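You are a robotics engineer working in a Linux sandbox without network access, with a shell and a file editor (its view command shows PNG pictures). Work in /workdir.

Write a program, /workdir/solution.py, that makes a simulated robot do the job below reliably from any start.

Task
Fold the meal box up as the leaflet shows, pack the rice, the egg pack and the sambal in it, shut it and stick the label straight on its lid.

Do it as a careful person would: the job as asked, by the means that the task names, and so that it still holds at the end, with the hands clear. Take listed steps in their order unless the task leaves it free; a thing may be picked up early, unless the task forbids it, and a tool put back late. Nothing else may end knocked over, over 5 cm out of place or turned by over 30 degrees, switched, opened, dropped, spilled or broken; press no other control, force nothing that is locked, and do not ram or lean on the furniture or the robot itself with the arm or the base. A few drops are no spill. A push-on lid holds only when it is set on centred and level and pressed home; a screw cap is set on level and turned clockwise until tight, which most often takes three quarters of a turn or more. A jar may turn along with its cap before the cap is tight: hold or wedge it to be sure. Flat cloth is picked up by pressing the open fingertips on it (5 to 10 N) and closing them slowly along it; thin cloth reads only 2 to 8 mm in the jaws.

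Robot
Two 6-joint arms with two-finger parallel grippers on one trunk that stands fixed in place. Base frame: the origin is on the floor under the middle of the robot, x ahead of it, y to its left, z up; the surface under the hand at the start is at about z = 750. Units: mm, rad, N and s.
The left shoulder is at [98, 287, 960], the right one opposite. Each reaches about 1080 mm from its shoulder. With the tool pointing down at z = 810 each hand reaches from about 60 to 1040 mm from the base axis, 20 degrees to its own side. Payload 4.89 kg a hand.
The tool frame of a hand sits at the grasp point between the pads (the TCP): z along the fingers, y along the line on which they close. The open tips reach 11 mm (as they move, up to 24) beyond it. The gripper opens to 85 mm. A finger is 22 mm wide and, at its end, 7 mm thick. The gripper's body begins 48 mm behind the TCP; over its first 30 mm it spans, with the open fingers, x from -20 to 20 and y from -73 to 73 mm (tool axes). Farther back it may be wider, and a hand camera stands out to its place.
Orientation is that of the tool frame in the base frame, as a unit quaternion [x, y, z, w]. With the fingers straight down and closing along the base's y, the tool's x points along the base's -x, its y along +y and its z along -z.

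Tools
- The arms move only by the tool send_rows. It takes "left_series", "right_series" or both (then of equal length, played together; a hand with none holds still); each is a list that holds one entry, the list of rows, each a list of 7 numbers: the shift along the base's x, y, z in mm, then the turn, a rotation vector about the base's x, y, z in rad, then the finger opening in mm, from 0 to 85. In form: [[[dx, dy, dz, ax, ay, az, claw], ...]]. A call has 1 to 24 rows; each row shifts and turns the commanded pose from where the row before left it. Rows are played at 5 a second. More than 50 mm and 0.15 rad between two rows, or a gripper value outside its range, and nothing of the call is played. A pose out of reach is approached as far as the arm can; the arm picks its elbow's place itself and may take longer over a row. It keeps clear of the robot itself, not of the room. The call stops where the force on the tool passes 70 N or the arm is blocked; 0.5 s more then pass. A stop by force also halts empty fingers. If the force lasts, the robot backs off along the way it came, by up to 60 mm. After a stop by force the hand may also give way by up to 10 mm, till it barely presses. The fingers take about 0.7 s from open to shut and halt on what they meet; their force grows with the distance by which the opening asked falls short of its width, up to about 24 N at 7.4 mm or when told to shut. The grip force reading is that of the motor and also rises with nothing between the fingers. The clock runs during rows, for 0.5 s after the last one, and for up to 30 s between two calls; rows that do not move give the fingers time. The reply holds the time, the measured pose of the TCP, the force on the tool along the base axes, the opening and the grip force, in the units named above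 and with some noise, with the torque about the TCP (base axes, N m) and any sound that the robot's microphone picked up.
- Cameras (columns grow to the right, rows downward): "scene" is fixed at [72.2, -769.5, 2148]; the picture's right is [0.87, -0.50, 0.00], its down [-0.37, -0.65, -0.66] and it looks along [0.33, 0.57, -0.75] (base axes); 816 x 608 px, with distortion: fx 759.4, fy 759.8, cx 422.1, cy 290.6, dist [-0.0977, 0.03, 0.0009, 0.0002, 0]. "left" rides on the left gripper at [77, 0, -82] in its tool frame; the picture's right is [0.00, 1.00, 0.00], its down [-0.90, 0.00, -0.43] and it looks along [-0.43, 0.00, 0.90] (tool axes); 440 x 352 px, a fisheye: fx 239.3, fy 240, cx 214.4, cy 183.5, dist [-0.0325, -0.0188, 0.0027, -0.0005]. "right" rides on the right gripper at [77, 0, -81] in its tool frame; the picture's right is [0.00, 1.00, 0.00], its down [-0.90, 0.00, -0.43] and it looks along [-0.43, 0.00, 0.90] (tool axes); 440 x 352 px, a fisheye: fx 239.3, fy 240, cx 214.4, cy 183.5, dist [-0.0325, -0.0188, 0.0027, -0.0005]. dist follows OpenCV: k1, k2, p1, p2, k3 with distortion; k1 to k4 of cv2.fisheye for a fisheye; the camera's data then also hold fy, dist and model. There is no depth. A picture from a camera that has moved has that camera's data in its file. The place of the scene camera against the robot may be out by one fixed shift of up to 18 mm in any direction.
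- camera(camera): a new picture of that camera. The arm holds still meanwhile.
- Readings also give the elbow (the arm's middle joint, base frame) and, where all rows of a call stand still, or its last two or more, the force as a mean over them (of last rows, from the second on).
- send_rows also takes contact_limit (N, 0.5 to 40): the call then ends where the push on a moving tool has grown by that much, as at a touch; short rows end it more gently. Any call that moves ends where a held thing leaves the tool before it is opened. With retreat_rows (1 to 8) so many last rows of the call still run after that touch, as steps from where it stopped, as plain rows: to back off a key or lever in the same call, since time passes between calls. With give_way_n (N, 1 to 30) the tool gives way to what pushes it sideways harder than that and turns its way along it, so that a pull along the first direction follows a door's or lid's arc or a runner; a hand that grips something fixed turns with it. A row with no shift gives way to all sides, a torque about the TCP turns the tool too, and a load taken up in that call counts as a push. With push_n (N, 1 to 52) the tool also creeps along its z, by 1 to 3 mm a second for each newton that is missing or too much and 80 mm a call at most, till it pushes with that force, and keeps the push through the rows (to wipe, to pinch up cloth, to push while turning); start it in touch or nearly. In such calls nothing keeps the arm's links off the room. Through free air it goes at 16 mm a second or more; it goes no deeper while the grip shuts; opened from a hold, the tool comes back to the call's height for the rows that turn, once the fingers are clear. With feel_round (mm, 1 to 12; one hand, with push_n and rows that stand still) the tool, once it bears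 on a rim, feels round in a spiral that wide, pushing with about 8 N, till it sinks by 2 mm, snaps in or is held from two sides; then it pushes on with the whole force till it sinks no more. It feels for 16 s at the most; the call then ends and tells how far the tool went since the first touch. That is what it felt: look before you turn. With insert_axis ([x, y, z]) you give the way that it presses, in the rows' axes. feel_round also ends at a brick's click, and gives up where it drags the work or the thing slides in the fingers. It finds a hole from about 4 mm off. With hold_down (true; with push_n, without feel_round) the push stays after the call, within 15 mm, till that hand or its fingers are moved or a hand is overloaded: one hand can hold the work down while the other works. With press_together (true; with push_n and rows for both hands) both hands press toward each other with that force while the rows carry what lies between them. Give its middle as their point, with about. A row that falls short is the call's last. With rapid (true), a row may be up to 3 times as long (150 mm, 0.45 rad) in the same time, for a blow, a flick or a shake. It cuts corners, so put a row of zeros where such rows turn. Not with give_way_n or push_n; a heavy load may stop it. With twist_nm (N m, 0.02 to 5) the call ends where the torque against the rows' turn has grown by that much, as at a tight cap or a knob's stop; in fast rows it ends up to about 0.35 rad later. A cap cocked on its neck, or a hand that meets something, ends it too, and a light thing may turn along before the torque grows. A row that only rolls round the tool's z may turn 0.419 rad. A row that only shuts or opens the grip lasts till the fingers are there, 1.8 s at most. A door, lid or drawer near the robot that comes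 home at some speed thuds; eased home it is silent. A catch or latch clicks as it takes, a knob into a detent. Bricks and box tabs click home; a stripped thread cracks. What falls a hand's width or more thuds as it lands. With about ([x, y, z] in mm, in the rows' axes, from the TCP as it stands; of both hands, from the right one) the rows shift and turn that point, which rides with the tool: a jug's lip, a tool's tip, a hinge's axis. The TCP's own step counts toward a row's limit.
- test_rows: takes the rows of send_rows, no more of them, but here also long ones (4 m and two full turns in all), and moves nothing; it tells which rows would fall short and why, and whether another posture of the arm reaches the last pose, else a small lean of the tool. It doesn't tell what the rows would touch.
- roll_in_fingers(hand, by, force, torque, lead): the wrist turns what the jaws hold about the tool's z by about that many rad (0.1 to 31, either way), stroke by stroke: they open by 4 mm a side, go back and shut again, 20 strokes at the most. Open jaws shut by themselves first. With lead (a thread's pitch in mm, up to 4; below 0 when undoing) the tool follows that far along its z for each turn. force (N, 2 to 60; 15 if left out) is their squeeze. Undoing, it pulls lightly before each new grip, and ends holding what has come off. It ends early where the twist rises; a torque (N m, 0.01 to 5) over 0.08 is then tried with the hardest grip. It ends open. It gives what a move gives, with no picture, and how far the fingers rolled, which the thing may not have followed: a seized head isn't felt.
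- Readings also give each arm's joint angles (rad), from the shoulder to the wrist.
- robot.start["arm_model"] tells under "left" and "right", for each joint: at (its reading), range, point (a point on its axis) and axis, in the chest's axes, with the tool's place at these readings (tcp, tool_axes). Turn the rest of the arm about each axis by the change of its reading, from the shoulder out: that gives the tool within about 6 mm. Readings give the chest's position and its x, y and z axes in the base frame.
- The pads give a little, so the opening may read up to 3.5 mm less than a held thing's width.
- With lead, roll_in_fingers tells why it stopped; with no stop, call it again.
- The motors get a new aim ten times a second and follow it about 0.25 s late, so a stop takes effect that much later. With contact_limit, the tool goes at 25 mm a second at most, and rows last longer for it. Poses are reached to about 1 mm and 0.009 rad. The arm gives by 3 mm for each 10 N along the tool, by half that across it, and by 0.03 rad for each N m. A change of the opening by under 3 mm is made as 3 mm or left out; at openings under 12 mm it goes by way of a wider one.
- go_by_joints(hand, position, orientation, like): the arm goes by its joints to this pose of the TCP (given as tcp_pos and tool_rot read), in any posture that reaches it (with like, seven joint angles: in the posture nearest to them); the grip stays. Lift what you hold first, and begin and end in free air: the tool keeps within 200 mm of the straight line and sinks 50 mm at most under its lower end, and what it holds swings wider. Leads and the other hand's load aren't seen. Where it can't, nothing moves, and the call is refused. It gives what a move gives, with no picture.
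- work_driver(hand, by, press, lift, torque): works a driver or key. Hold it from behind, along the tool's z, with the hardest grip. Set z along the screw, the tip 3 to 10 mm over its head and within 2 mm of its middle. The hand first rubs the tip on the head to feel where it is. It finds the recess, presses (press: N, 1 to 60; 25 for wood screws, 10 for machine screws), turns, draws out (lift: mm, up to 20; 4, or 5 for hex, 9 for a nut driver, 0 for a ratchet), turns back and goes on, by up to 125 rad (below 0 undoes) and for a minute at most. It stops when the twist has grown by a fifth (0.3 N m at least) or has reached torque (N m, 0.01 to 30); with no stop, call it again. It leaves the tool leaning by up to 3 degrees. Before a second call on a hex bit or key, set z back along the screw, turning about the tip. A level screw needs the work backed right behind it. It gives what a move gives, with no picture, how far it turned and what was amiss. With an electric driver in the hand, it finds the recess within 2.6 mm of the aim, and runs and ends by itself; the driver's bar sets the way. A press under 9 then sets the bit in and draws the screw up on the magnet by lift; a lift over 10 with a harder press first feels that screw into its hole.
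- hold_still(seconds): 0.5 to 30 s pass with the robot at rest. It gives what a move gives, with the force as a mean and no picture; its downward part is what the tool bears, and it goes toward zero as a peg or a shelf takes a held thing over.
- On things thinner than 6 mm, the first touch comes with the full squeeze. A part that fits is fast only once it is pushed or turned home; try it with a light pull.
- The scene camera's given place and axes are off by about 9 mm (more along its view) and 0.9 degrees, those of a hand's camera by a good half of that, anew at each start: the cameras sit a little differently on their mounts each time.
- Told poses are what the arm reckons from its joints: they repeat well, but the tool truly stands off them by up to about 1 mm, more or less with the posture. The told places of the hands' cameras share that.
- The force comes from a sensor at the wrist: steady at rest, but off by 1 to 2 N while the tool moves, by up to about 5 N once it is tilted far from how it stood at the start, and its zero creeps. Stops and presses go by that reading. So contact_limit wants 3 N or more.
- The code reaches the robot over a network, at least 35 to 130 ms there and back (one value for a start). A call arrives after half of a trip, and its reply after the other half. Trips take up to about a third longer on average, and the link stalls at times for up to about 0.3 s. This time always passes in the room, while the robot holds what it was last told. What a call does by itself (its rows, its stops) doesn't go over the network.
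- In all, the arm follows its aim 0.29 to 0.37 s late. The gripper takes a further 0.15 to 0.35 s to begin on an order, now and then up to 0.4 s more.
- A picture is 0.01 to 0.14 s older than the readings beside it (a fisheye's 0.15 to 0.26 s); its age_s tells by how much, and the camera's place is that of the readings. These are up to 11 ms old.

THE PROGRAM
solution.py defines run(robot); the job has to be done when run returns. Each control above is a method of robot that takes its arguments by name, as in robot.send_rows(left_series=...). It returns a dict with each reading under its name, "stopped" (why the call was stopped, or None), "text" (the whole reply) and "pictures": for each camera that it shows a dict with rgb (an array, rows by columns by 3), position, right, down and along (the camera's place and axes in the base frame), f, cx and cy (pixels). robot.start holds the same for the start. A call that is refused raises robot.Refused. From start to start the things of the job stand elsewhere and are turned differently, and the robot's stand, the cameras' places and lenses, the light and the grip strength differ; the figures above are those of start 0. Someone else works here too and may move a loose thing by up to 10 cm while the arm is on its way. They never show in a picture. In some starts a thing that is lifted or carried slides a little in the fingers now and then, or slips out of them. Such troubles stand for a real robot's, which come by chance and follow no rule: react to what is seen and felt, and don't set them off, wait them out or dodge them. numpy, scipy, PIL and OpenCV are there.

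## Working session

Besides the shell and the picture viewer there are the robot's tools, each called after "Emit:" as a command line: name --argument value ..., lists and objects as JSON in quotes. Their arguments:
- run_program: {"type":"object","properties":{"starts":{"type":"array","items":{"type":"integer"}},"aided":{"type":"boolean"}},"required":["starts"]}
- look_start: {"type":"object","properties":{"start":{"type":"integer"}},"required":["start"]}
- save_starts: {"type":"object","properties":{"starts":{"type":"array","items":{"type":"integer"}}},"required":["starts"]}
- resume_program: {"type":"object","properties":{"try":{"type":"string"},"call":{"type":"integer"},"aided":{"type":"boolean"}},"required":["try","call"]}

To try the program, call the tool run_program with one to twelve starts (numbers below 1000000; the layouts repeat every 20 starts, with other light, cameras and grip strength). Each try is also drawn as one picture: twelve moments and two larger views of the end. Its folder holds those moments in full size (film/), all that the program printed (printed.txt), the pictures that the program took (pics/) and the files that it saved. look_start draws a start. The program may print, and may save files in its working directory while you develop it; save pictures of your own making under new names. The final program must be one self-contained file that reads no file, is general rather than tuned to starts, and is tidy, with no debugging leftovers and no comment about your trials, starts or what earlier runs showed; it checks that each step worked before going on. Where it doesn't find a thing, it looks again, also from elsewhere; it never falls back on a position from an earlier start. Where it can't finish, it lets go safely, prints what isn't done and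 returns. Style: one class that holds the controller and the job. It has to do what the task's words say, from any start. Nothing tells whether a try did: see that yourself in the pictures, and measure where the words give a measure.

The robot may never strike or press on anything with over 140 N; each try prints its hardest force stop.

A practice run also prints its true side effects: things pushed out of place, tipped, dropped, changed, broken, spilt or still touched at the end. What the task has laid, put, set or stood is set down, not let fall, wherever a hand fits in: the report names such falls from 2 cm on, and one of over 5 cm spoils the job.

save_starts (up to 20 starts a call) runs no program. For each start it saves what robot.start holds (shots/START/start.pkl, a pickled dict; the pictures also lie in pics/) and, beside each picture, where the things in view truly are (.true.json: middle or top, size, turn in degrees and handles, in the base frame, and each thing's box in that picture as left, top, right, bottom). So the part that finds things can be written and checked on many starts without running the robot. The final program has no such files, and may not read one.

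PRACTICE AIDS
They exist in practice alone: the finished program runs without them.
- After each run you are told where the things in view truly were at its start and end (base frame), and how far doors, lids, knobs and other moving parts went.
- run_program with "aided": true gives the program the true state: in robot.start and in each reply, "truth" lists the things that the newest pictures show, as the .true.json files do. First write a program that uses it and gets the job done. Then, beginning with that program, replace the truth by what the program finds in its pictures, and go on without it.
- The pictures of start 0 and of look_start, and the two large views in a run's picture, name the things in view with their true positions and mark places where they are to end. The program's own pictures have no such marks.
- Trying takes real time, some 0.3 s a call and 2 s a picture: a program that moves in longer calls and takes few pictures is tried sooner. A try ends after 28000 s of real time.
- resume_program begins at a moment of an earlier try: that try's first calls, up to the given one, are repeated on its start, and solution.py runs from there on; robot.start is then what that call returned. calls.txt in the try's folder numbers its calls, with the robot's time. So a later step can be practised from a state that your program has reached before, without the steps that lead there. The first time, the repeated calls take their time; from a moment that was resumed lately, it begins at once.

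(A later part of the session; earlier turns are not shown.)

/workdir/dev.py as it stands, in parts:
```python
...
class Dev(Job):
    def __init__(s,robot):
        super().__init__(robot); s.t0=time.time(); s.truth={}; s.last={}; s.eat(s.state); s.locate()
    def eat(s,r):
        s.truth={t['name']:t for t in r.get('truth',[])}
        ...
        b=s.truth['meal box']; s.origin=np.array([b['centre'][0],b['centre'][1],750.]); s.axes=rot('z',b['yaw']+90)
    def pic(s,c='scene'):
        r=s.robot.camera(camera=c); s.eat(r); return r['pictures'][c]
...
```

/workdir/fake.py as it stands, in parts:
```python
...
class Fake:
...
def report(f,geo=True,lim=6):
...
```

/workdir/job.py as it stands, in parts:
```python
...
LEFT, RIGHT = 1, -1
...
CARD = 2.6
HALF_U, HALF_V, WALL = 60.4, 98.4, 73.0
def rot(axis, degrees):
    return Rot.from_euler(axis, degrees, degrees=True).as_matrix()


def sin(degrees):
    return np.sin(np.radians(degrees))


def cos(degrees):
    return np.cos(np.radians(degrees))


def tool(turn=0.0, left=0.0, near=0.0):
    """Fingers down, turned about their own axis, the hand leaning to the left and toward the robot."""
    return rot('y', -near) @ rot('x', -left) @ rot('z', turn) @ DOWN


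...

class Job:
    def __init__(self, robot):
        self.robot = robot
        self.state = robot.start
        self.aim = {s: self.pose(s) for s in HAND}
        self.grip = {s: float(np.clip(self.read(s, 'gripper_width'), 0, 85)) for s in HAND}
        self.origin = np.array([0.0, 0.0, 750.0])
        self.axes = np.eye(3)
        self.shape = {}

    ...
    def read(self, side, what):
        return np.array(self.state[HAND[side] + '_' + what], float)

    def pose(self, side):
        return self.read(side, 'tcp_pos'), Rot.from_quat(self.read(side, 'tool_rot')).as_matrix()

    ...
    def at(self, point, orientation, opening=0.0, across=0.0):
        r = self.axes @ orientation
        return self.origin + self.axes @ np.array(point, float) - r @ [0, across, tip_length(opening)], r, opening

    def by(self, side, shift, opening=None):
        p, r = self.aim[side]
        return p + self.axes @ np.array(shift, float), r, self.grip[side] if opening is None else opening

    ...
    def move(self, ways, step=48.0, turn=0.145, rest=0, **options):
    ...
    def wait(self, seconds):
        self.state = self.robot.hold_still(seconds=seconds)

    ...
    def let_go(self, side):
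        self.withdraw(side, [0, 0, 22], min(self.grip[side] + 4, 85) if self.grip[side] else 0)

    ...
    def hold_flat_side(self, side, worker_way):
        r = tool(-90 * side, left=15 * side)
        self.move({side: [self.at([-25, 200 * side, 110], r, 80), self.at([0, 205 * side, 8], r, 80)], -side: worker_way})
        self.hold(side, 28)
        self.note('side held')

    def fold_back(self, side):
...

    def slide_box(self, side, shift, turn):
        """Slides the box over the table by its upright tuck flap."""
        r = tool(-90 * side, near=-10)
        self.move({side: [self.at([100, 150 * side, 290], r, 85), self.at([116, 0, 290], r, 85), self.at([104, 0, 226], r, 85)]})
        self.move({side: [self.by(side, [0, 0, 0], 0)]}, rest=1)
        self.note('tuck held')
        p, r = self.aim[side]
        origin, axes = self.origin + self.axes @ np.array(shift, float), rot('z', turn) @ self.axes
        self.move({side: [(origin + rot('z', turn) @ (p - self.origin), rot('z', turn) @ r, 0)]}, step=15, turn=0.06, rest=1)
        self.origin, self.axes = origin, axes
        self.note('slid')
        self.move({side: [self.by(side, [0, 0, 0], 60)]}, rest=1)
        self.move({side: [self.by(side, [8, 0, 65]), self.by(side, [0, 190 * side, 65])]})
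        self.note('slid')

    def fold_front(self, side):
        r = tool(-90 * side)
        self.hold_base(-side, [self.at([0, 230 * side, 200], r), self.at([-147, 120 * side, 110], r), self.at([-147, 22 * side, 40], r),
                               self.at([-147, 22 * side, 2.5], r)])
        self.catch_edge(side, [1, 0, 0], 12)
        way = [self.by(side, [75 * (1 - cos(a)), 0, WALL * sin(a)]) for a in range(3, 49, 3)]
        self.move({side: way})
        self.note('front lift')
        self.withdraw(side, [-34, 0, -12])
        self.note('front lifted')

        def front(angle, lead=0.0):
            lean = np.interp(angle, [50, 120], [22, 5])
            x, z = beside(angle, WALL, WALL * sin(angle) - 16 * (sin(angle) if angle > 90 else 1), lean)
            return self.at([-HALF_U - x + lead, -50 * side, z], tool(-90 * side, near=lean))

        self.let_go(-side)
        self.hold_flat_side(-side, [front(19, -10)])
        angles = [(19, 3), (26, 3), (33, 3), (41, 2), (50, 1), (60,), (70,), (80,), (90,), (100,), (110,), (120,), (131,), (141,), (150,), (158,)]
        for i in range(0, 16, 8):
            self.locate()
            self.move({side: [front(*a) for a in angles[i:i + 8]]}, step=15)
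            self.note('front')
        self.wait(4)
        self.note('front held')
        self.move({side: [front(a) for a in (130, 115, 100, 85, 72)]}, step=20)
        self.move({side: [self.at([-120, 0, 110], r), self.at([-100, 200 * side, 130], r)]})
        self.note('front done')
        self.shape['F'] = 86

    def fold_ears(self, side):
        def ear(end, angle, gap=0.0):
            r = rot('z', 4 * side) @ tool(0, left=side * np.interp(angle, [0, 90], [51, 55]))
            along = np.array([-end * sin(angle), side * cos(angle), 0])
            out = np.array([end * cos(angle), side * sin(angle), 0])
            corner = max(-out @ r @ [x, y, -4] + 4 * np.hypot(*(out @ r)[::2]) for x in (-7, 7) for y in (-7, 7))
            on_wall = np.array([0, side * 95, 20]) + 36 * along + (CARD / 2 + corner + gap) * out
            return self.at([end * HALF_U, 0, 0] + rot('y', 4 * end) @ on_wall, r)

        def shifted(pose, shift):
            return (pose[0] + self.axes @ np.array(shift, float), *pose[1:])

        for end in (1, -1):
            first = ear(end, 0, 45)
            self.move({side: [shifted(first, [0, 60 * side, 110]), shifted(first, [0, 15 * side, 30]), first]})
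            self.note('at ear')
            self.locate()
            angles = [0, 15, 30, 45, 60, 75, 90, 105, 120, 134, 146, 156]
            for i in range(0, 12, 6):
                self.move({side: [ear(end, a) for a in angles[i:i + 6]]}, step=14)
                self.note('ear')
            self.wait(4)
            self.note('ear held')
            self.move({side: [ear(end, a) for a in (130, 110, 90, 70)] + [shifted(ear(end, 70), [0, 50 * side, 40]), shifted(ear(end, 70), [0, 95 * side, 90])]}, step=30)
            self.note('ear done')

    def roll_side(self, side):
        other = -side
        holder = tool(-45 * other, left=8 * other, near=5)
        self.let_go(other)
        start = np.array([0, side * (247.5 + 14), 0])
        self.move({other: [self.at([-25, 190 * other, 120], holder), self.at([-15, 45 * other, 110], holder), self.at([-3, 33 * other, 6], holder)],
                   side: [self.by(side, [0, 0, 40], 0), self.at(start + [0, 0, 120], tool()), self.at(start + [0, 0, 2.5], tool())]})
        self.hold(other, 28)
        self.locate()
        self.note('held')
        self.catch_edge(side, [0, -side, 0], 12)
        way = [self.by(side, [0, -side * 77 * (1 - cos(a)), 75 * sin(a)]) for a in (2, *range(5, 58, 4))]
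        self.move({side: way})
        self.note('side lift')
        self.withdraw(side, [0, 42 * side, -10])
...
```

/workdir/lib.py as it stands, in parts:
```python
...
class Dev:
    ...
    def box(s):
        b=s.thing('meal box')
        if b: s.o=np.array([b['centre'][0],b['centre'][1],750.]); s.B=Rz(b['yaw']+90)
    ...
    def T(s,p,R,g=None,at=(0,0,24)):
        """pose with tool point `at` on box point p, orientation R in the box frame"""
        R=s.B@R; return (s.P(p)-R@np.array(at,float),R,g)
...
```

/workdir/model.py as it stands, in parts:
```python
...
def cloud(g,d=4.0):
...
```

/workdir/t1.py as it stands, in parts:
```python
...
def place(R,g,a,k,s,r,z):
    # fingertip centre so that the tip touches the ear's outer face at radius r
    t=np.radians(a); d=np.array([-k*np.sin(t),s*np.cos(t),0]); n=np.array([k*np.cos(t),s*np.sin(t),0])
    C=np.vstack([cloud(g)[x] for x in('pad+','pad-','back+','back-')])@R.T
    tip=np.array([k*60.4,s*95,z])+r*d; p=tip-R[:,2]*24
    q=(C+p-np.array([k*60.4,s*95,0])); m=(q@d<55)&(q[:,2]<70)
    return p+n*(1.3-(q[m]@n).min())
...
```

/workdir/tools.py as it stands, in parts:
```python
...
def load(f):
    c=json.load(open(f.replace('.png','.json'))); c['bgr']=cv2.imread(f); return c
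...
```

View /workdir/v/a.png

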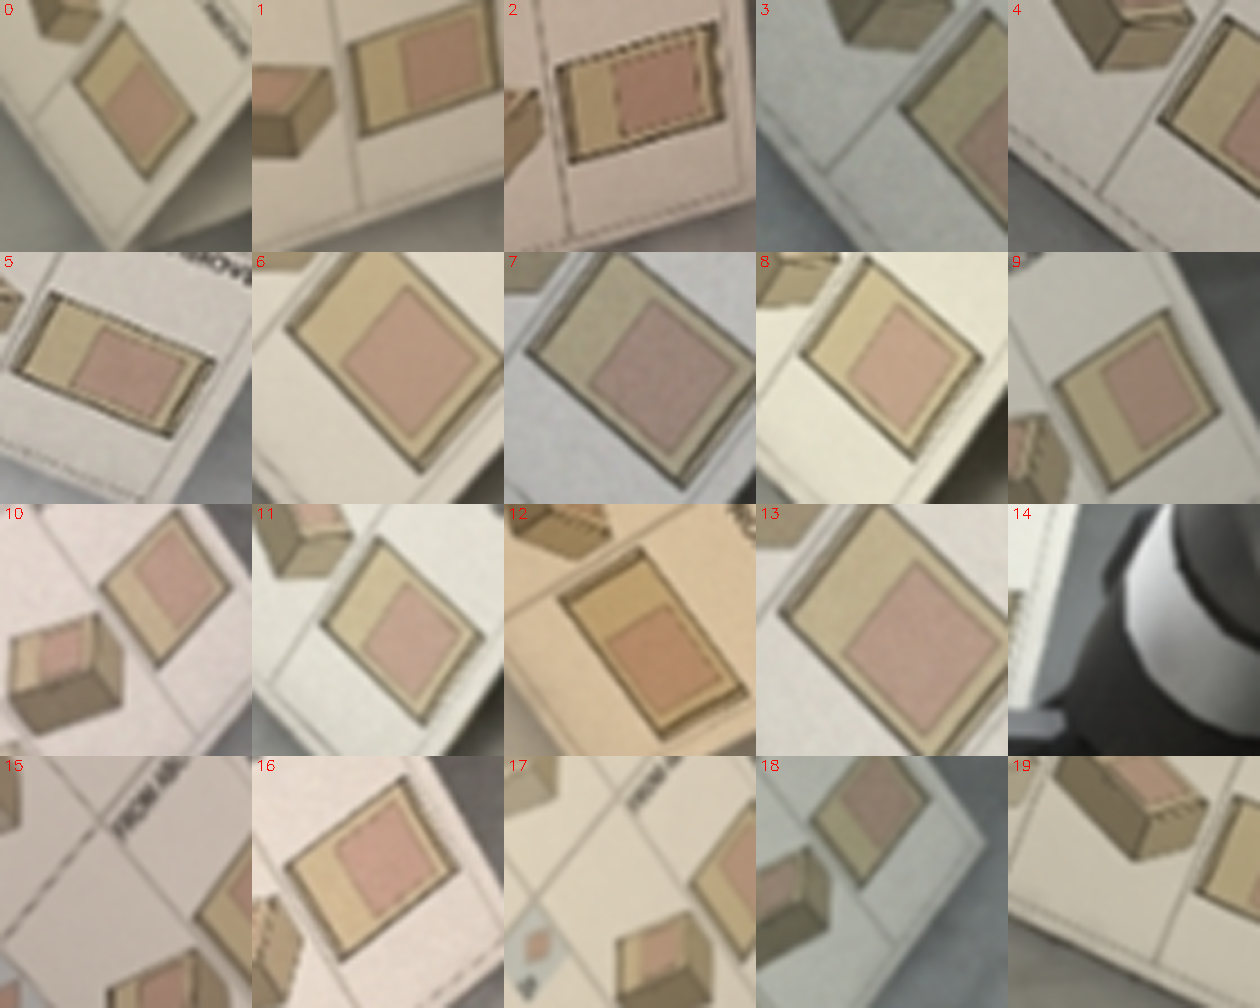

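```bash
cd /workdir; grep -h -o '{[^{]*meal box leaflet[^}]*}' -r runs/*/pics/*.json shots/*/pics/*.json | head -3; python - <<'E'
import json,glob
for f in glob.glob('/workdir/runs/*/pics/*.json')+glob.glob('/workdir/shots/*/pics/*.json'):
    j=json.load(open(f))
    for t in j.get('things',[]):
        if t['name'] in('meal box leaflet','label feeder'): print(f[9:],t)
E
python - <<'E'
s=open('/workdir/job.py').read()
s=s.replace("on_wall = np.array([0, side * 95, 20])","on_wall = np.array([0, side * 95, np.interp(angle, [30, 100], [38, 18])])")
open('/workdir/job.py','w').write(s)
E
cat > t4.py <<'E'
from fake import *
from dev import *
import cv2
class D(Dev):
    def note(s,t): s.tag=t
    def locate(s):
        if not s.origin[0]: super().locate()
def foot(f,i0,h):
    out=[]
    for zmax in (38,85,130):
        P=[]
        for L in f.log[i0:]:
            if L['h']!=h: continue
            p=L['B'].T@(L['p']-L['o']); R=L['B'].T@L['R']
            c=np.vstack(list(model.cloud(round(L['g'])).values()))@R.T+p; P.append(c[c[:,2]<zmax,:2])
        P=np.vstack(P).astype(np.float32)
        if len(P): out.append(f'z<{zmax}: '+str(cv2.approxPolyDP(cv2.convexHull(P),8,True)[:,0].round().astype(int).tolist()))
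    return '\n    '.join(out)
f=Fake(0); d=D(f); f.job=d
d.move({RIGHT:[d.at([60,-120,330],tool())],LEFT:[d.at([0,200,300],tool(-30))]})
for name,fn in (('back',lambda:d.fold_back(RIGHT)),('front',lambda:(d.let_go(LEFT),d.fold_front(RIGHT))),('ears',lambda:d.fold_ears(RIGHT)),('roll',lambda:d.roll_side(RIGHT))):
    i=len(f.log); fn()
    for h in('right','left'):
        if any(L['h']==h for L in f.log[i:]): print(name,h,'\n   ',foot(f,i,h))
print(report(f))
E
python t4.py
```

```text
{"name": "meal box leaflet", "centre": [962.0, -79.0, 883.0], "size": [420.0, 193.0, 265.0], "yaw": -94.0, "tilt": 0, "foot_top_z": [750.0, 1015.0], "box": [-38, 208, 123, 380]}
{"name": "meal box leaflet", "centre": [962.0, -79.0, 883.0], "size": [420.0, 193.0, 265.0], "yaw": -94.0, "tilt": 0, "foot_top_z": [750.0, 1015.0], "box": [164, 210, 418, 403]}
{"name": "meal box leaflet", "centre": [962.0, -79.0, 883.0], "size": [420.0, 193.0, 265.0], "yaw": -94.0, "tilt": 0, "foot_top_z": [750.0, 1015.0], "box": [364, -6, 632, 165]}
shots/8/pics/000_scene.true.json {'name': 'label feeder', 'centre': [630.0, -303.0, 787.0], 'size': [120.0, 118.0, 75.0], 'yaw': -68.0, 'tilt': 0, 'foot_top_z': [750.0, 825.0], 'box': [473, 356, 595, 475]}
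shots/8/pics/000_right.true.json {'name': 'label feeder', 'centre': [630.0, -303.0, 787.0], 'size': [120.0, 118.0, 75.0], 'yaw': -68.0, 'tilt': 0, 'foot_top_z': [750.0, 825.0], 'box': [15, 83, 122, 199]}
shots/8/pics/000_left.true.json {'name': 'label feeder', 'centre': [630.0, -303.0, 787.0], 'size': [120.0, 118.0, 75.0], 'yaw': -68.0, 'tilt': 0, 'foot_top_z': [750.0, 825.0], 'box': [-38, 147, -6, 205]}
shots/5/pics/000_scene.true.json {'name': 'label feeder', 'centre': [728.0, -330.0, 787.0], 'size': [120.0, 118.0, 75.0], 'yaw': -104.0, 'tilt': 0, 'foot_top_z': [750.0, 825.0], 'box': [625, 297, 711, 388]}
shots/5/pics/000_right.true.json {'name': 'label feeder', 'centre': [728.0, -330.0, 787.0], 'size': [120.0, 118.0, 75.0], 'yaw': -104.0, 'tilt': 0, 'foot_top_z': [750.0, 825.0], 'box': [68, 173, 149, 261]}
shots/5/pics/000_left.true.json {'name': 'label feeder', 'centre': [728.0, -330.0, 787.0], 'size': [120.0, 118.0, 75.0], 'yaw': -104.0, 'tilt': 0, 'foot_top_z': [750.0, 825.0], 'box': [-38, 159, -12, 214]}
shots/9/pics/000_scene.true.json {'name': 'label feeder', 'centre': [677.0, -399.0, 787.0], 'size': [120.0, 118.0, 75.0], 'yaw': -103.0, 'tilt': 0, 'foot_top_z': [750.0, 825.0], 'box': [493, 106, 589, 186]}
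shots/9/pics/000_right.true.json {'name': 'label feeder', 'centre': [677.0, -399.0, 787.0], 'size': [120.0, 118.0, 75.0], 'yaw': -103.0, 'tilt': 0, 'foot_top_z': [750.0, 825.0], 'box': [54, 152, 145, 249]}
shots/9/pics/000_left.true.json {'name': 'label feeder', 'centre': [677.0, -399.0, 787.0], 'size': [120.0, 118.0, 75.0], 'yaw': -103.0, 'tilt': 0, 'foot_top_z': [750.0, 825.0], 'box': [-38, 149, -15, 201]}
shots/11/pics/000_scene.true.json {'name': 'label feeder', 'centre': [661.0, -427.0, 787.0], 'size': [120.0, 118.0, 75.0], 'yaw': -84.0, 'tilt': 0, 'foot_top_z': [750.0, 825.0], 'box': [518, 396, 627, 505]}
shots/11/pics/000_right.true.json {'name': 'label feeder', 'centre': [661.0, -427.0, 787.0], 'size': [120.0, 118.0, 75.0], 'yaw': -84.0, 'tilt': 0, 'foot_top_z': [750.0, 825.0], 'box': [42, 146, 131, 234]}
shots/11/pics/000_left.true.json {'name': 'label feeder', 'centre': [661.0, -427.0, 787.0], 'size': [120.0, 118.0, 75.0], 'yaw': -84.0, 'tilt': 0, 'foot_top_z': [750.0, 825.0], 'box': [-38, 173, -22, 225]}
shots/14/pics/000_scene.true.json {'name': 'label feeder', 'centre': [714.0, -326.0, 787.0], 'size': [120.0, 118.0, 75.0], 'yaw': -69.0, 'tilt': 0, 'foot_top_z': [750.0, 825.0], 'box': [578, 183, 675, 268]}
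shots/14/pics/000_scene.true.json {'name': 'meal box leaflet', 'centre': [962.0, -79.0, 883.0], 'size': [420.0, 193.0, 265.0], 'yaw': -94.0, 'tilt': 0, 'foot_top_z': [750.0, 1015.0], 'box': [364, -6, 632, 165]}
shots/14/pics/000_right.true.json {'name': 'label feeder', 'centre': [714.0, -326.0, 787.0], 'size': [120.0, 118.0, 75.0], 'yaw': -69.0, 'tilt': 0, 'foot_top_z': [750.0, 825.0], 'box': [75, 92, 199, 213]}
shots/14/pics/000_right.true.json {'name': 'meal box leaflet', 'centre': [962.0, -79.0, 883.0], 'size': [420.0, 193.0, 265.0], 'yaw': -94.0, 'tilt': 0, 'foot_top_z': [750.0, 1015.0], 'box': [164, 210, 418, 403]}
shots/14/pics/000_left.true.json {'name': 'label feeder', 'centre': [714.0, -326.0, 787.0], 'size': [120.0, 118.0, 75.0], 'yaw': -69.0, 'tilt': 0, 'foot_top_z': [750.0, 825.0], 'box': [-38, 151, -14, 211]}
shots/14/pics/000_left.true.json {'name': 'meal box leaflet', 'centre': [962.0, -79.0, 883.0], 'size': [420.0, 193.0, 265.0], 'yaw': -94.0, 'tilt': 0, 'foot_top_z': [750.0, 1015.0], 'box': [-38, 208, 123, 380]}
shots/7/pics/000_scene.true.json {'name': 'meal box leaflet', 'centre': [882.0, -105.0, 883.0], 'size': [420.0, 193.0, 265.0], 'yaw': -88.0, 'tilt': 0, 'foot_top_z': [750.0, 1015.0], 'box': [542, 90, 850, 393]}
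shots/7/pics/000_scene.true.json {'name': 'label feeder', 'centre': [567.0, -455.0, 787.0], 'size': [120.0, 118.0, 75.0], 'yaw': -79.0, 'tilt': 0, 'foot_top_z': [750.0, 825.0], 'box': [553, 425, 719, 590]}
shots/7/pics/000_right.true.json {'name': 'meal box leaflet', 'centre': [882.0, -105.0, 883.0], 'size': [420.0, 193.0, 265.0], 'yaw': -88.0, 'tilt': 0, 'foot_top_z': [750.0, 1015.0], 'box': [135, 209, 393, 377]}
shots/7/pics/000_right.true.json {'name': 'label feeder', 'centre': [567.0, -455.0, 787.0], 'size': [120.0, 118.0, 75.0], 'yaw': -79.0, 'tilt': 0, 'foot_top_z': [750.0, 825.0], 'box': [16, 59, 118, 162]}
shots/7/pics/000_left.true.json {'name': 'meal box leaflet', 'centre': [882.0, -105.0, 883.0], 'size': [420.0, 193.0, 265.0], 'yaw': -88.0, 'tilt': 0, 'foot_top_z': [750.0, 1015.0], 'box': [-38, 206, 169, 406]}
shots/7/pics/000_left.true.json {'name': 'label feeder', 'centre': [567.0, -455.0, 787.0], 'size': [120.0, 118.0, 75.0], 'yaw': -79.0, 'tilt': 0, 'foot_top_z': [750.0, 825.0], 'box': [-38, 138, -31, 161]}
shots/15/pics/000_scene.true.json {'name': 'label feeder', 'centre': [667.0, -319.0, 787.0], 'size': [120.0, 118.0, 75.0], 'yaw': -74.0, 'tilt': 0, 'foot_top_z': [750.0, 825.0], 'box': [369, 172, 416, 230]}
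shots/15/pics/000_right.true.json {'name': 'label feeder', 'centre': [667.0, -319.0, 787.0], 'size': [120.0, 118.0, 75.0], 'yaw': -74.0, 'tilt': 0, 'foot_top_z': [750.0, 825.0], 'box': [86, 155, 171, 239]}
shots/15/pics/000_left.true.json {'name': 'label feeder', 'centre': [667.0, -319.0, 787.0], 'size': [120.0, 118.0, 75.0], 'yaw': -74.0, 'tilt': 0, 'foot_top_z': [750.0, 825.0], 'box': [-38, 162, -9, 216]}
shots/4/pics/000_scene.true.json {'name': 'label feeder', 'centre': [660.0, -316.0, 787.0], 'size': [120.0, 118.0, 75.0], 'yaw': -57.0, 'tilt': 0, 'foot_top_z': [750.0, 825.0], 'box': [434, 404, 569, 547]}
shots/4/pics/000_right.true.json {'name': 'label feeder', 'centre': [660.0, -316.0, 787.0], 'size': [120.0, 118.0, 75.0], 'yaw': -57.0, 'tilt': 0, 'foot_top_z': [750.0, 825.0], 'box': [47, 155, 145, 259]}
shots/4/pics/000_left.true.json {'name': 'label feeder', 'centre': [660.0, -316.0, 787.0], 'size': [120.0, 118.0, 75.0], 'yaw': -57.0, 'tilt': 0, 'foot_top_z': [750.0, 825.0], 'box': [-38, 150, -13, 211]}
shots/1/pics/000_scene.true.json {'name': 'label feeder', 'centre': [640.0, -330.0, 787.0], 'size': [120.0, 118.0, 75.0], 'yaw': -59.0, 'tilt': 0, 'foot_top_z': [750.0, 825.0], 'box': [537, 189, 629, 255]}
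shots/1/pics/000_right.true.json {'name': 'label feeder', 'centre': [640.0, -330.0, 787.0], 'size': [120.0, 118.0, 75.0], 'yaw': -59.0, 'tilt': 0, 'foot_top_z': [750.0, 825.0], 'box': [72, 146, 171, 244]}
shots/1/pics/000_left.true.json {'name': 'label feeder', 'centre': [640.0, -330.0, 787.0], 'size': [120.0, 118.0, 75.0], 'yaw': -59.0, 'tilt': 0, 'foot_top_z': [750.0, 825.0], 'box': [-38, 132, -22, 190]}
back right 
    z<38: [[262, -140], [270, -120], [-11, 26], [-11, 4], [224, -130]]
    z<85: [[322, -161], [331, -135], [28, 29], [-36, 29], [-36, 1], [0, -41], [202, -131]]
    z<130: [[327, -161], [337, -134], [309, -76], [63, 29], [-71, 29], [-71, 1], [-6, -108], [186, -207], [257, -222]]
back left 
    z<38: [[52, 225], [-53, 224], [-46, -9], [6, -6]]
    z<85: [[20, 320], [-20, 320], [-78, 229], [-91, 61], [-83, 28], [-46, -9], [8, -6], [39, 28], [72, 241]]
    z<130: [[20, 336], [-20, 336], [-88, 230], [-93, 39], [-46, -9], [2, -9], [49, 39], [73, 247]]
front right 
    z<38: [[-5, 61], [-173, 61], [-160, -33], [-121, -33], [-5, 39]]
    z<85: [[15, 64], [-221, 67], [-246, 64], [-246, 36], [-207, -36], [-160, -66], [-134, -66], [15, 36]]
    z<130: [[42, 64], [-17, 110], [-217, 110], [-246, 64], [-246, 36], [-217, -50], [-160, -131], [-97, -171], [42, 36]]
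front left 
    z<38: [[52, 225], [-53, 224], [-46, -9], [6, -6], [55, 197]]
    z<85: [[20, 320], [-20, 320], [-78, 229], [-91, 61], [-83, 28], [-46, -9], [8, -6], [39, 28], [73, 235]]
    z<130: [[20, 336], [-20, 336], [-88, 230], [-93, 39], [-46, -9], [2, -9], [49, 39], [73, 246]]
ears right 
    z<38: [[132, -130], [48, -64], [-47, -62], [-131, -128], [-133, -156], [-67, -241], [51, -244], [130, -157]]
    z<85: [[132, -127], [48, -64], [-47, -62], [-131, -126], [-214, -219], [-142, -263], [-53, -281], [37, -284], [126, -265], [138, -241]]
    z<130: [[176, -206], [132, -127], [48, -64], [-47, -62], [-211, -192], [-230, -245], [-139, -309], [-45, -330], [37, -329], [115, -310], [171, -272]]
roll right 
    z<38: [[11, -180], [-11, -180], [-11, -274], [11, -274]]
    z<85: [[14, -327], [20, -193], [8, -37], [-25, -19], [-14, -327]]
    z<130: [[14, -342], [60, -291], [60, -231], [2, -15], [-33, -4], [-109, -53], [-97, -291], [-14, -342]]
roll left 
    z<38: [[55, 219], [-55, 219], [-23, 36], [-5, 17], [13, 35]]
    z<85: [[73, 235], [-73, 235], [-60, 14], [-39, -4], [16, 35], [40, 75]]
    z<130: [[20, 336], [-20, 336], [-73, 246], [-100, 109], [-69, 9], [-49, -11], [15, -8], [44, 20], [73, 246]]
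{(45, 'ear', 'r', 'link-/Rfe'): np.float64(1.7), (45, 'ear', 'r', 'palm/Rfe'): np.float64(3.1), (45, 'ear', 'r', 'link+/Rfe'): np.float64(3.9), (45, 'ear', 'r', 'coup-/Rfe'): np.float64(4.6), (45, 'ear', 'r', 'link+/F'): np.float64(5.4)}
```

```bash
cd /workdir; python - <<'E'
s=open('job.py').read()
s=s.replace('''class Job:
''','''def outline(corners, spacing=15.0):
    """Points along a closed polygon."""
    corners = np.array(corners, float)
    return np.vstack([np.linspace(a, b, int(np.linalg.norm(b - a) / spacing) + 1, endpoint=False)
                      for a, b in zip(corners, np.roll(corners, -1, 0))])


def mirrored(corners, side):
    return outline(np.array(corners) * [1, side])


def gap(points, poses, block):
    """Least distance from box-frame points to a rectangle (middle, turn, half sizes), for each pose x, y, turn of the box."""
    middle, turn, half = block
    z = np.exp(1j * np.radians(poses[:, 2:])) * (points @ [1, 1j]) + (poses[:, :2] - middle[:2]) @ [[1], [1j]]
    z = z * np.exp(-1j * np.radians(turn))
    x, y = np.abs(z.real) - half[0], np.abs(z.imag) - half[1]
    return (np.hypot(np.maximum(x, 0), np.maximum(y, 0)) + np.minimum(np.maximum(x, y), 0)).min(1)


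# Plan views in the box's frame (ahead, sideways) of what must stay clear of the other things.
BODY = [(-135, -150), (-135, 150), (95, 150), (95, -150)]
FLAT_SIDE = [(-62, 100), (-62, 251), (62, 251), (62, 100)]
EDGE_FINGER = [(-12, 250), (-12, 276), (12, 276), (12, 250)]
WING_HAND = [(200, 90), (200, 135), (322, 165), (333, 135), (310, 90)]
EAR_HAND = [(135, 125), (140, 240), (126, 265), (37, 284), (-53, 281), (-142, 263), (-214, 219), (-131, 125)]
SIDE_HAND = [(-22, 190), (-16, 328), (16, 328), (22, 190)]


class Job:
''')
a=s.index("    def slide_box(self"); b=s.index("    def fold_front(self")
s=s[:a]+'''    def best_place(self, lying, needs):
        """A place for the box within easy reach where it and the hands keep off the board and the feeder.

        lying: the box's own outline; needs: (weight, outline, block) for each thing to keep apart."""
        here = np.array([*self.origin[:2], np.degrees(np.arctan2(self.axes[1, 0], self.axes[0, 0]))])
        grid = np.stack(np.meshgrid(self.first_x + np.arange(-25, 146, 10), np.arange(-160, 221, 10), np.arange(-30, 31, 5)), -1)
        poses = np.vstack([here, grid.reshape(-1, 3)])
        x, y, turn = poses.T
        cost = (np.maximum(530 - x, 0) / 12) ** 2 + (np.maximum(x - 620, 0) / 30) ** 2 + (np.maximum(abs(y) - 50, 0) / 40) ** 2 + (turn / 8) ** 2
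        cost += np.abs(poses - here) @ [0.005, 0.005, 0.02] + 4 * (np.arange(len(poses)) > 0)
        for weight, points, block in needs + [(1, lying, self.board), (1, lying, self.feeder)]:
            cost += weight * (np.maximum(30 - gap(points, poses, block), 0) / 4) ** 2
        for i in np.argsort(cost):
            way = np.linspace(here, poses[i], 12)
            gaps = [gap(lying, way, block) for block in (self.board, self.feeder)]
            if all(g.min() >= min(g[0], 15) - 2 for g in gaps):
                return None if i == 0 else poses[i]

    def slide_box(self, side, place):
        """Slides the box over the table by its upright tuck flap."""
        if place is None:
            return
        r = tool(-90 * side, near=-4)
        self.move({side: [self.at([70, 190 * side, 290], r, 85), self.at([84, 0, 290], r, 85), self.at([79, 0, 228], r, 85)]})
        self.move({side: [self.by(side, [0, 0, 0], 0)]}, rest=1)
        self.note('tuck held')
        p, r = self.aim[side]
        origin, axes = np.array([*place[:2], self.origin[2]]), rot('z', place[2])
        turn = axes @ self.axes.T
        self.move({side: [(origin + turn @ (p - self.origin), turn @ r, 0)]}, step=15, turn=0.06, rest=1)
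        self.origin, self.axes = origin, axes
        self.note('slid')
        self.move({side: [self.by(side, [0, 0, 0], 60)]}, rest=1)
        self.move({side: [self.by(side, [4, 0, 65]), self.by(side, [-10, 190 * side, 65])]})
        self.note('slid')
        self.locate()

    def make_room(self, stage):
        flat = {'walls': (LEFT, RIGHT), 'left': (LEFT, RIGHT), 'right': (RIGHT,)}[stage]
        lying = np.vstack([outline(BODY)] + [mirrored(FLAT_SIDE, s) for s in flat])
        ears = [(mirrored(EAR_HAND, RIGHT), self.feeder)]
        left = [(mirrored(EDGE_FINGER, LEFT), self.board)]
        right = [(mirrored(SIDE_HAND, RIGHT), self.feeder)]
        now, later = {'walls': (ears, left + right), 'left': (left, right), 'right': (right, [])}[stage]
        return self.best_place(lying, [(1, *n) for n in now] + [(0.04, *n) for n in later])

'''+s[b:]
s=s.replace('''        r = tool(-90 * side, left=15 * side)
        self.move({side: [self.at([-25, 200 * side, 110], r, 80), self.at([0, 205 * side, 8], r, 80)], -side: worker_way})''','''        r = tool(-90 * side, left=3 * side)
        self.move({side: [self.at([-25, 225 * side, 110], r, 80), self.at([0, 228 * side, 8], r, 80)], -side: worker_way})''')
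s=s.replace("[30, 100], [38, 18]","[30, 100], [42, 18]")
open('job.py','w').write(s)
s=open('dev.py').read()
s=s.replace("s.eat(s.state); s.locate()\n","s.eat(s.state); s.locate(); s.first_x=s.origin[0]; s.things()\n")
s=s.replace("    def pic(s","""    def things(s):
        T=s.truth; L=T['label']; s.feeder=(np.array(L['centre'])+rot('z',L['yaw'])@[0,25,0],L['yaw'],(60,71))
        s.board=(sum(np.array(T[k]['centre']) for k in('rice','egg pack','sambal'))/3,T['rice']['yaw'],(62,138))
    def pic(s""")
open('dev.py','w').write(s)
E
cat > t5.py <<'E'
from fake import *
from dev import *
import time
for n in range(20):
    f=Fake(n); d=Dev(f); f.job=d; o=f'{n} {d.origin[:2]} {f.T["meal box"]["yaw"]+90:.0f}'
    P=lambda:np.array([[*d.origin[:2],np.degrees(np.arctan2(d.axes[1,0],d.axes[0,0]))]])
    o+=f' wing {gap(mirrored(WING_HAND,-1),P(),d.feeder)[0]:.0f}'
    for st,pts,bl in (('walls',mirrored(EAR_HAND,-1),d.feeder),('left',mirrored(EDGE_FINGER,1),d.board),('right',mirrored(SIDE_HAND,-1),d.feeder)):
        t=time.time(); p=d.make_room(st)
        if p is not None: d.origin=np.array([*p[:2],750]); d.axes=rot('z',p[2])
        ly=np.vstack([outline(BODY)]+[mirrored(FLAT_SIDE,s) for s in((1,-1) if st!='right' else (-1,))])
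        o+=f' | {st} {p} need {gap(pts,P(),bl)[0]:.0f} own {gap(ly,P(),d.board)[0]:.0f},{gap(ly,P(),d.feeder)[0]:.0f}'
    print(o,f'{time.time()-t:.1f}s')
E
python t5.py
```

```text
0 [505. 119.] -2 wing 102 | walls [510.  40. -15.] need 28 own 30,69 | left [530.  40.   0.] need 107 own 65,30 | right None need 76 own 85,30 0.1s
1 [425. -20.] -14 wing 10 | walls [520. -20. -30.] need 29 own 31,105 | left [520. -40. -15.] need 30 own 46,33 | right None need 72 own 145,33 0.1s
2 [476. -19.] -11 wing 57 | walls [521.  60.  10.] need 31 own 30,64 | left None need 82 own 30,64 | right [531.  50.   0.] need 41 own 89,45 0.1s
3 [642.  77.] -29 wing -22 | walls [617.  70. -25.] need 27 own 37,92 | left [617.  50. -10.] need 39 own 63,41 | right None need 82 own 164,41 0.1s
4 [539.  93.] 5 wing 222 | walls [534.  60.   0.] need 33 own 39,80 | left None need 26 own 39,80 | right None need 40 own 129,80 0.1s
5 [585.  34.] 13 wing 229 | walls [560.  50.   0.] need 31 own 59,64 | left None need 53 own 59,64 | right None need 77 own 141,64 0.1s
6 [422.  36.] 3 wing 186 | walls [517.  50.  30.] need 20 own 25,74 | left [517.  10.  25.] need 80 own 29,28 | right [567.  30.  15.] need 30 own 33,43 0.1s
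7 [376. -76.] 4 wing 181 | walls [521. -70.  25.] need 37 own 29,68 | left None need 98 own 29,68 | right [521. -50. -10.] need 34 own 25,90 0.1s
8 [515.  74.] 0 wing 173 | walls [510.  60.  10.] need 36 own 27,63 | left [520.  30.  -5.] need 30 own 40,38 | right [530.  80.  -5.] need 33 own 78,81 0.1s
9 [561. -30.] 16 wing 252 | walls [656. -10.   5.] need 29 own 35,56 | left None need 35 own 35,56 | right [626.  40.   0.] need 33 own 30,110 0.1s
10 [488.  66.] -19 wing 46 | walls [523.  70. -20.] need 29 own 28,104 | left [523.  50.  -5.] need 29 own 50,35 | right None need 74 own 148,35 0.1s
11 [505. -77.] -37 wing -36 | walls [630. -40. -15.] need 36 own 28,72 | left None need 62 own 28,72 | right [620. -10.   0.] need 31 own 31,103 0.1s
12 [535.  25.] -10 wing 60 | walls [520.  50. -10.] need 30 own 57,107 | left None need 37 own 57,107 | right None need 148 own 155,107 0.1s
13 [404. 126.] -7 wing 116 | walls [499. 140.  20.] need 26 own 27,56 | left [519. 130.  25.] need 96 own 29,36 | right [519. 110.  -5.] need 43 own 81,28 0.1s
14 [546. -25.] 27 wing 198 | walls [531.  10.   5.] need 30 own 40,61 | left None need 94 own 40,61 | right None need 41 own 72,61 0.1s
15 [546.  10.] 8 wing 159 | walls [531.  40.   0.] need 33 own 74,64 | left None need 58 own 74,64 | right None need 24 own 167,64 0.1s
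16 [612. -19.] -31 wing 101 | walls [627. -70. -15.] need 25 own 27,54 | left None need 30 own 27,54 | right [617. -20.   0.] need 35 own 48,111 0.1s
17 [429.  26.] 5 wing 176 | walls [524.  70.  15.] need 51 own 28,82 | left [524.  20.   0.] need 35 own 32,27 | right None need 30 own 133,27 0.1s
18 [601. -41.] 1 wing 189 | walls [716. -30.  10.] need 31 own 28,59 | left [606. -60. -10.] need 32 own 27,29 | right [606.  20.   0.] need 39 own 48,116 0.1s
19 [464. -44.] 36 wing 342 | walls [519. -60. -10.] need 30 own 27,57 | left [519. -80. -10.] need 32 own 47,37 | right [529. -10.   0.] need 37 own 83,112 0.1s
```

```bash
cd /workdir; python - <<'E'
s=open('job.py').read()
a=s.index("    def fold_ears(self"); b=s.index("    def roll_side(self")
s=s[:a]+'''    def fold_ears(self, side):
        def ear(end, angle, gap=0.0):
            lean = np.interp(angle, [0, 90], [51, 55]) if end > 0 else 15
            r = rot('z', 4 * side) @ tool(0, left=side * lean)
            along = np.array([-end * sin(angle), side * cos(angle), 0])
            out = np.array([end * cos(angle), side * sin(angle), 0])
            finger = max(-out @ r @ [x, y, -4] + 4 * np.hypot(*(out @ r)[::2]) for x in (-7, 7) for y in (-7, 7))
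            finger = max(finger, *(-out @ r @ [x, y, -7] for x in (-11, 11) for y in (-13, 13)))
            height = np.interp(angle, [30, 100], [42, 22]) if end > 0 else 26
            on_wall = np.array([0, side * 95, height]) + 36 * along + (CARD / 2 + finger + gap) * out
            return self.at([end * HALF_U, 0, 0] + rot('y', 6 * end) @ on_wall, r)

        def shifted(pose, shift):
            return (pose[0] + self.axes @ np.array(shift, float), *pose[1:])

        for end in (1, -1):
            first = ear(end, 0, 36)
            self.move({side: [shifted(first, [0, 45 * side, 110]), shifted(first, [0, 10 * side, 30]), first]})
            self.note('at ear')
            self.locate()
            angles = [0, 15, 30, 45, 60, 75, 90, 105, 120, 134, 146, 154]
            for i in range(0, 12, 6):
                self.move({side: [ear(end, a) for a in angles[i:i + 6]]}, step=14)
                self.note('ear')
            self.wait(3)
            self.note('ear held')
            last = ear(end, 70)
            self.move({side: [ear(end, a) for a in (130, 110, 90)] + [last, shifted(last, [-10, 35 * side, 40]), shifted(last, [-20, 70 * side, 90])]}, step=30)
            self.note('ear done')

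    def stand_walls(self, side):
        """Folding the ears leans the walls outward; a push from outside sets them upright again."""
        for end in (-1, 1):
            r = tool(0, left=side * (55 if end > 0 else 15))
            start = np.array([end * (HALF_U + 38), side * 80, 44])
            way = [self.at(start + [0, 90 * side, 90], r), self.at(start + [0, 35 * side, 20], r), self.at(start, r)]
            self.move({side: way + [self.at(start - [end * 28.5, 0, 0], r) + (8,)]}, rest=3)
            self.note('wall pushed')
            self.move({side: [way[2] + (6,), way[1], way[0]]})
            self.note('wall stood')

'''+s[b:]
s=s.replace("EAR_HAND = [(135, 125), (140, 240), (126, 265), (37, 284), (-53, 281), (-142, 263), (-214, 219), (-131, 125)]","EAR_HAND = [(128, 125), (132, 240), (118, 262), (37, 278), (-10, 265), (-130, 220), (-130, 125)]")
s=s.replace("np.maximum(30 - gap(points, poses, block), 0) / 4","np.maximum(24 - gap(points, poses, block), 0) / 3")
open('job.py','w').write(s)
E
cat > t6.py <<'E'
from fake import *
from dev import *
class D(Dev):
    def note(s,t): s.tag=t
    def locate(s):
        if not s.origin[0]: super().locate()
f=Fake(0); d=D(f); f.job=d; d.shape=dict(B=84,F=86)
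d.move({RIGHT:[d.at([-100,-200,130],tool(90))]}); d.fold_ears(RIGHT); d.shape.update(Rfe=88,Rbe=88); d.stand_walls(RIGHT)
print({k:float(v) for k,v in report(f).items()})
a=f.arm['right']; print(a.rng, a.pt[0], a.pt[1])
L=[(l['B'].T@(l['p']-l['o']),l['B'].T@l['R']) for l in f.log[12::5]]
for yaw in (-30,-15,0,15,30):
  for y in (-60,40,140):
    o=f'yaw {yaw} y {y}: '
    for x in (420,450,480,510,540,570,640,720):
        B=rot('z',yaw); q=a.at.copy(); m=9;sv=9
        for p,R in L:
            q,e,er,s_=a.ik(B@p+[x,y,750],B@R,q); m=min(m,np.minimum(q-a.rng[:,0],a.rng[:,1]-q).min() if e<2 else -1); sv=min(sv,s_)
        w=B@[30,-350,0]+[x,y,0]
        o+=f' {m:5.2f}/{sv:.2f}/{np.hypot(w[0]-98,w[1]+287):.0f}'
    print(o)
E
python t6.py
```

```text
{(8, 'at ear', 'r', 'link+/Rfe'): 2.8, (8, 'at ear', 'r', 'foll+/Rfe'): 0.0, (8, 'at ear', 'r', 'foll-/Rfe'): 4.7, (8, 'at ear', 'r', 'coup+/Rfe'): 5.2, (14, 'wall stood', 'r', 'coup+/Rwing'): -1.3, (14, 'wall stood', 'r', 'body/Rwing'): 0.5, (14, 'wall stood', 'r', 'palm/Rwing'): -1.3, (14, 'wall stood', 'r', 'drv+/Rwing'): -1.2, (14, 'wall stood', 'r', 'link+/Rwing'): -1.2, (14, 'wall stood', 'r', 'foll+/Rwing'): -1.3, (15, 'wall pushed', 'r', 'coup+/Rwing'): -1.3, (15, 'wall pushed', 'r', 'drv+/Rwing'): -1.3, (15, 'wall pushed', 'r', 'palm/Rwing'): -1.2, (15, 'wall pushed', 'r', 'body/Rwing'): -1.0, (15, 'wall pushed', 'r', 'foll+/Rwing'): -1.3, (15, 'wall pushed', 'r', 'link+/Rwing'): -1.1}
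[[-3.   3. ]
 [-1.7  2. ]
 [ 0.   2.9]
 [-1.2  4.8]
 [-3.   3. ]
 [-3.1  3.1]] [  60. -420.  960.] [  -0.3 -295.9  960. ]
yaw -30 y -60:  -1.00/0.16/196 -1.00/0.17/222 -1.00/0.17/250  0.04/0.19/278  0.13/0.22/307  0.22/0.25/336  0.42/0.30/403  0.63/0.34/482
yaw -30 y 40:  -1.00/0.19/173  0.02/0.20/203  0.10/0.24/233  0.17/0.27/263  0.25/0.29/293  0.33/0.31/323  0.51/0.35/393  0.73/0.37/473
yaw -30 y 140:   0.20/0.31/204  0.25/0.33/230  0.31/0.35/257  0.37/0.37/285  0.43/0.38/313  0.49/0.39/341  0.66/0.41/408  0.86/0.42/485
yaw -15 y -60:   0.08/0.21/286  0.15/0.24/314  0.21/0.26/342  0.28/0.27/370  0.34/0.28/399  0.41/0.30/427  0.58/0.31/495  0.80/0.32/573
yaw -15 y 40:   0.09/0.21/261  0.17/0.23/291  0.25/0.26/321  0.33/0.27/351  0.41/0.29/381  0.48/0.30/411  0.65/0.32/481  0.86/0.33/561
yaw -15 y 140:   0.26/0.29/273  0.33/0.31/302  0.40/0.32/331  0.47/0.33/360  0.54/0.34/389  0.62/0.35/418  0.78/0.36/487  0.97/0.36/566
yaw 0 y -60:   0.13/0.28/373  0.20/0.29/401  0.27/0.30/430  0.35/0.30/459  0.42/0.31/488  0.49/0.31/517  0.68/0.32/585  0.90/0.31/664
yaw 0 y 40:   0.31/0.28/353  0.36/0.29/383  0.42/0.30/413  0.49/0.30/443  0.55/0.31/473  0.62/0.31/503  0.79/0.32/572  0.98/0.31/652
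yaw 0 y 140:   0.43/0.29/360  0.49/0.30/390  0.55/0.31/419  0.62/0.32/449  0.69/0.32/478  0.76/0.32/508  0.94/0.32/577  0.89/0.31/657
yaw 15 y -60:   0.24/0.35/453  0.32/0.35/483  0.39/0.35/512  0.47/0.35/542  0.54/0.35/571  0.62/0.35/601  0.82/0.33/670  0.70/0.26/749
yaw 15 y 40:   0.38/0.31/442  0.44/0.31/472  0.51/0.32/502  0.58/0.32/532  0.65/0.32/562  0.73/0.32/592  0.91/0.31/662  0.68/0.25/742
yaw 15 y 140:   0.56/0.31/452  0.62/0.31/481  0.68/0.32/511  0.75/0.32/540  0.81/0.32/570  0.88/0.31/599  0.93/0.29/669  0.56/0.23/748
yaw 30 y -60:   0.39/0.41/527  0.46/0.40/556  0.54/0.39/586  0.62/0.39/616  0.70/0.37/646  0.79/0.35/676  0.60/0.25/745 -1.00/0.02/825
yaw 30 y 40:   0.50/0.36/524  0.57/0.36/554  0.65/0.35/584  0.72/0.35/614  0.80/0.34/644  0.88/0.32/674  0.51/0.22/744 -1.00/0.02/824
yaw 30 y 140:   0.67/0.33/541  0.73/0.33/570  0.80/0.32/599  0.87/0.32/629  0.95/0.30/658  0.84/0.28/687  0.28/0.13/756 -1.00/0.02/835
```

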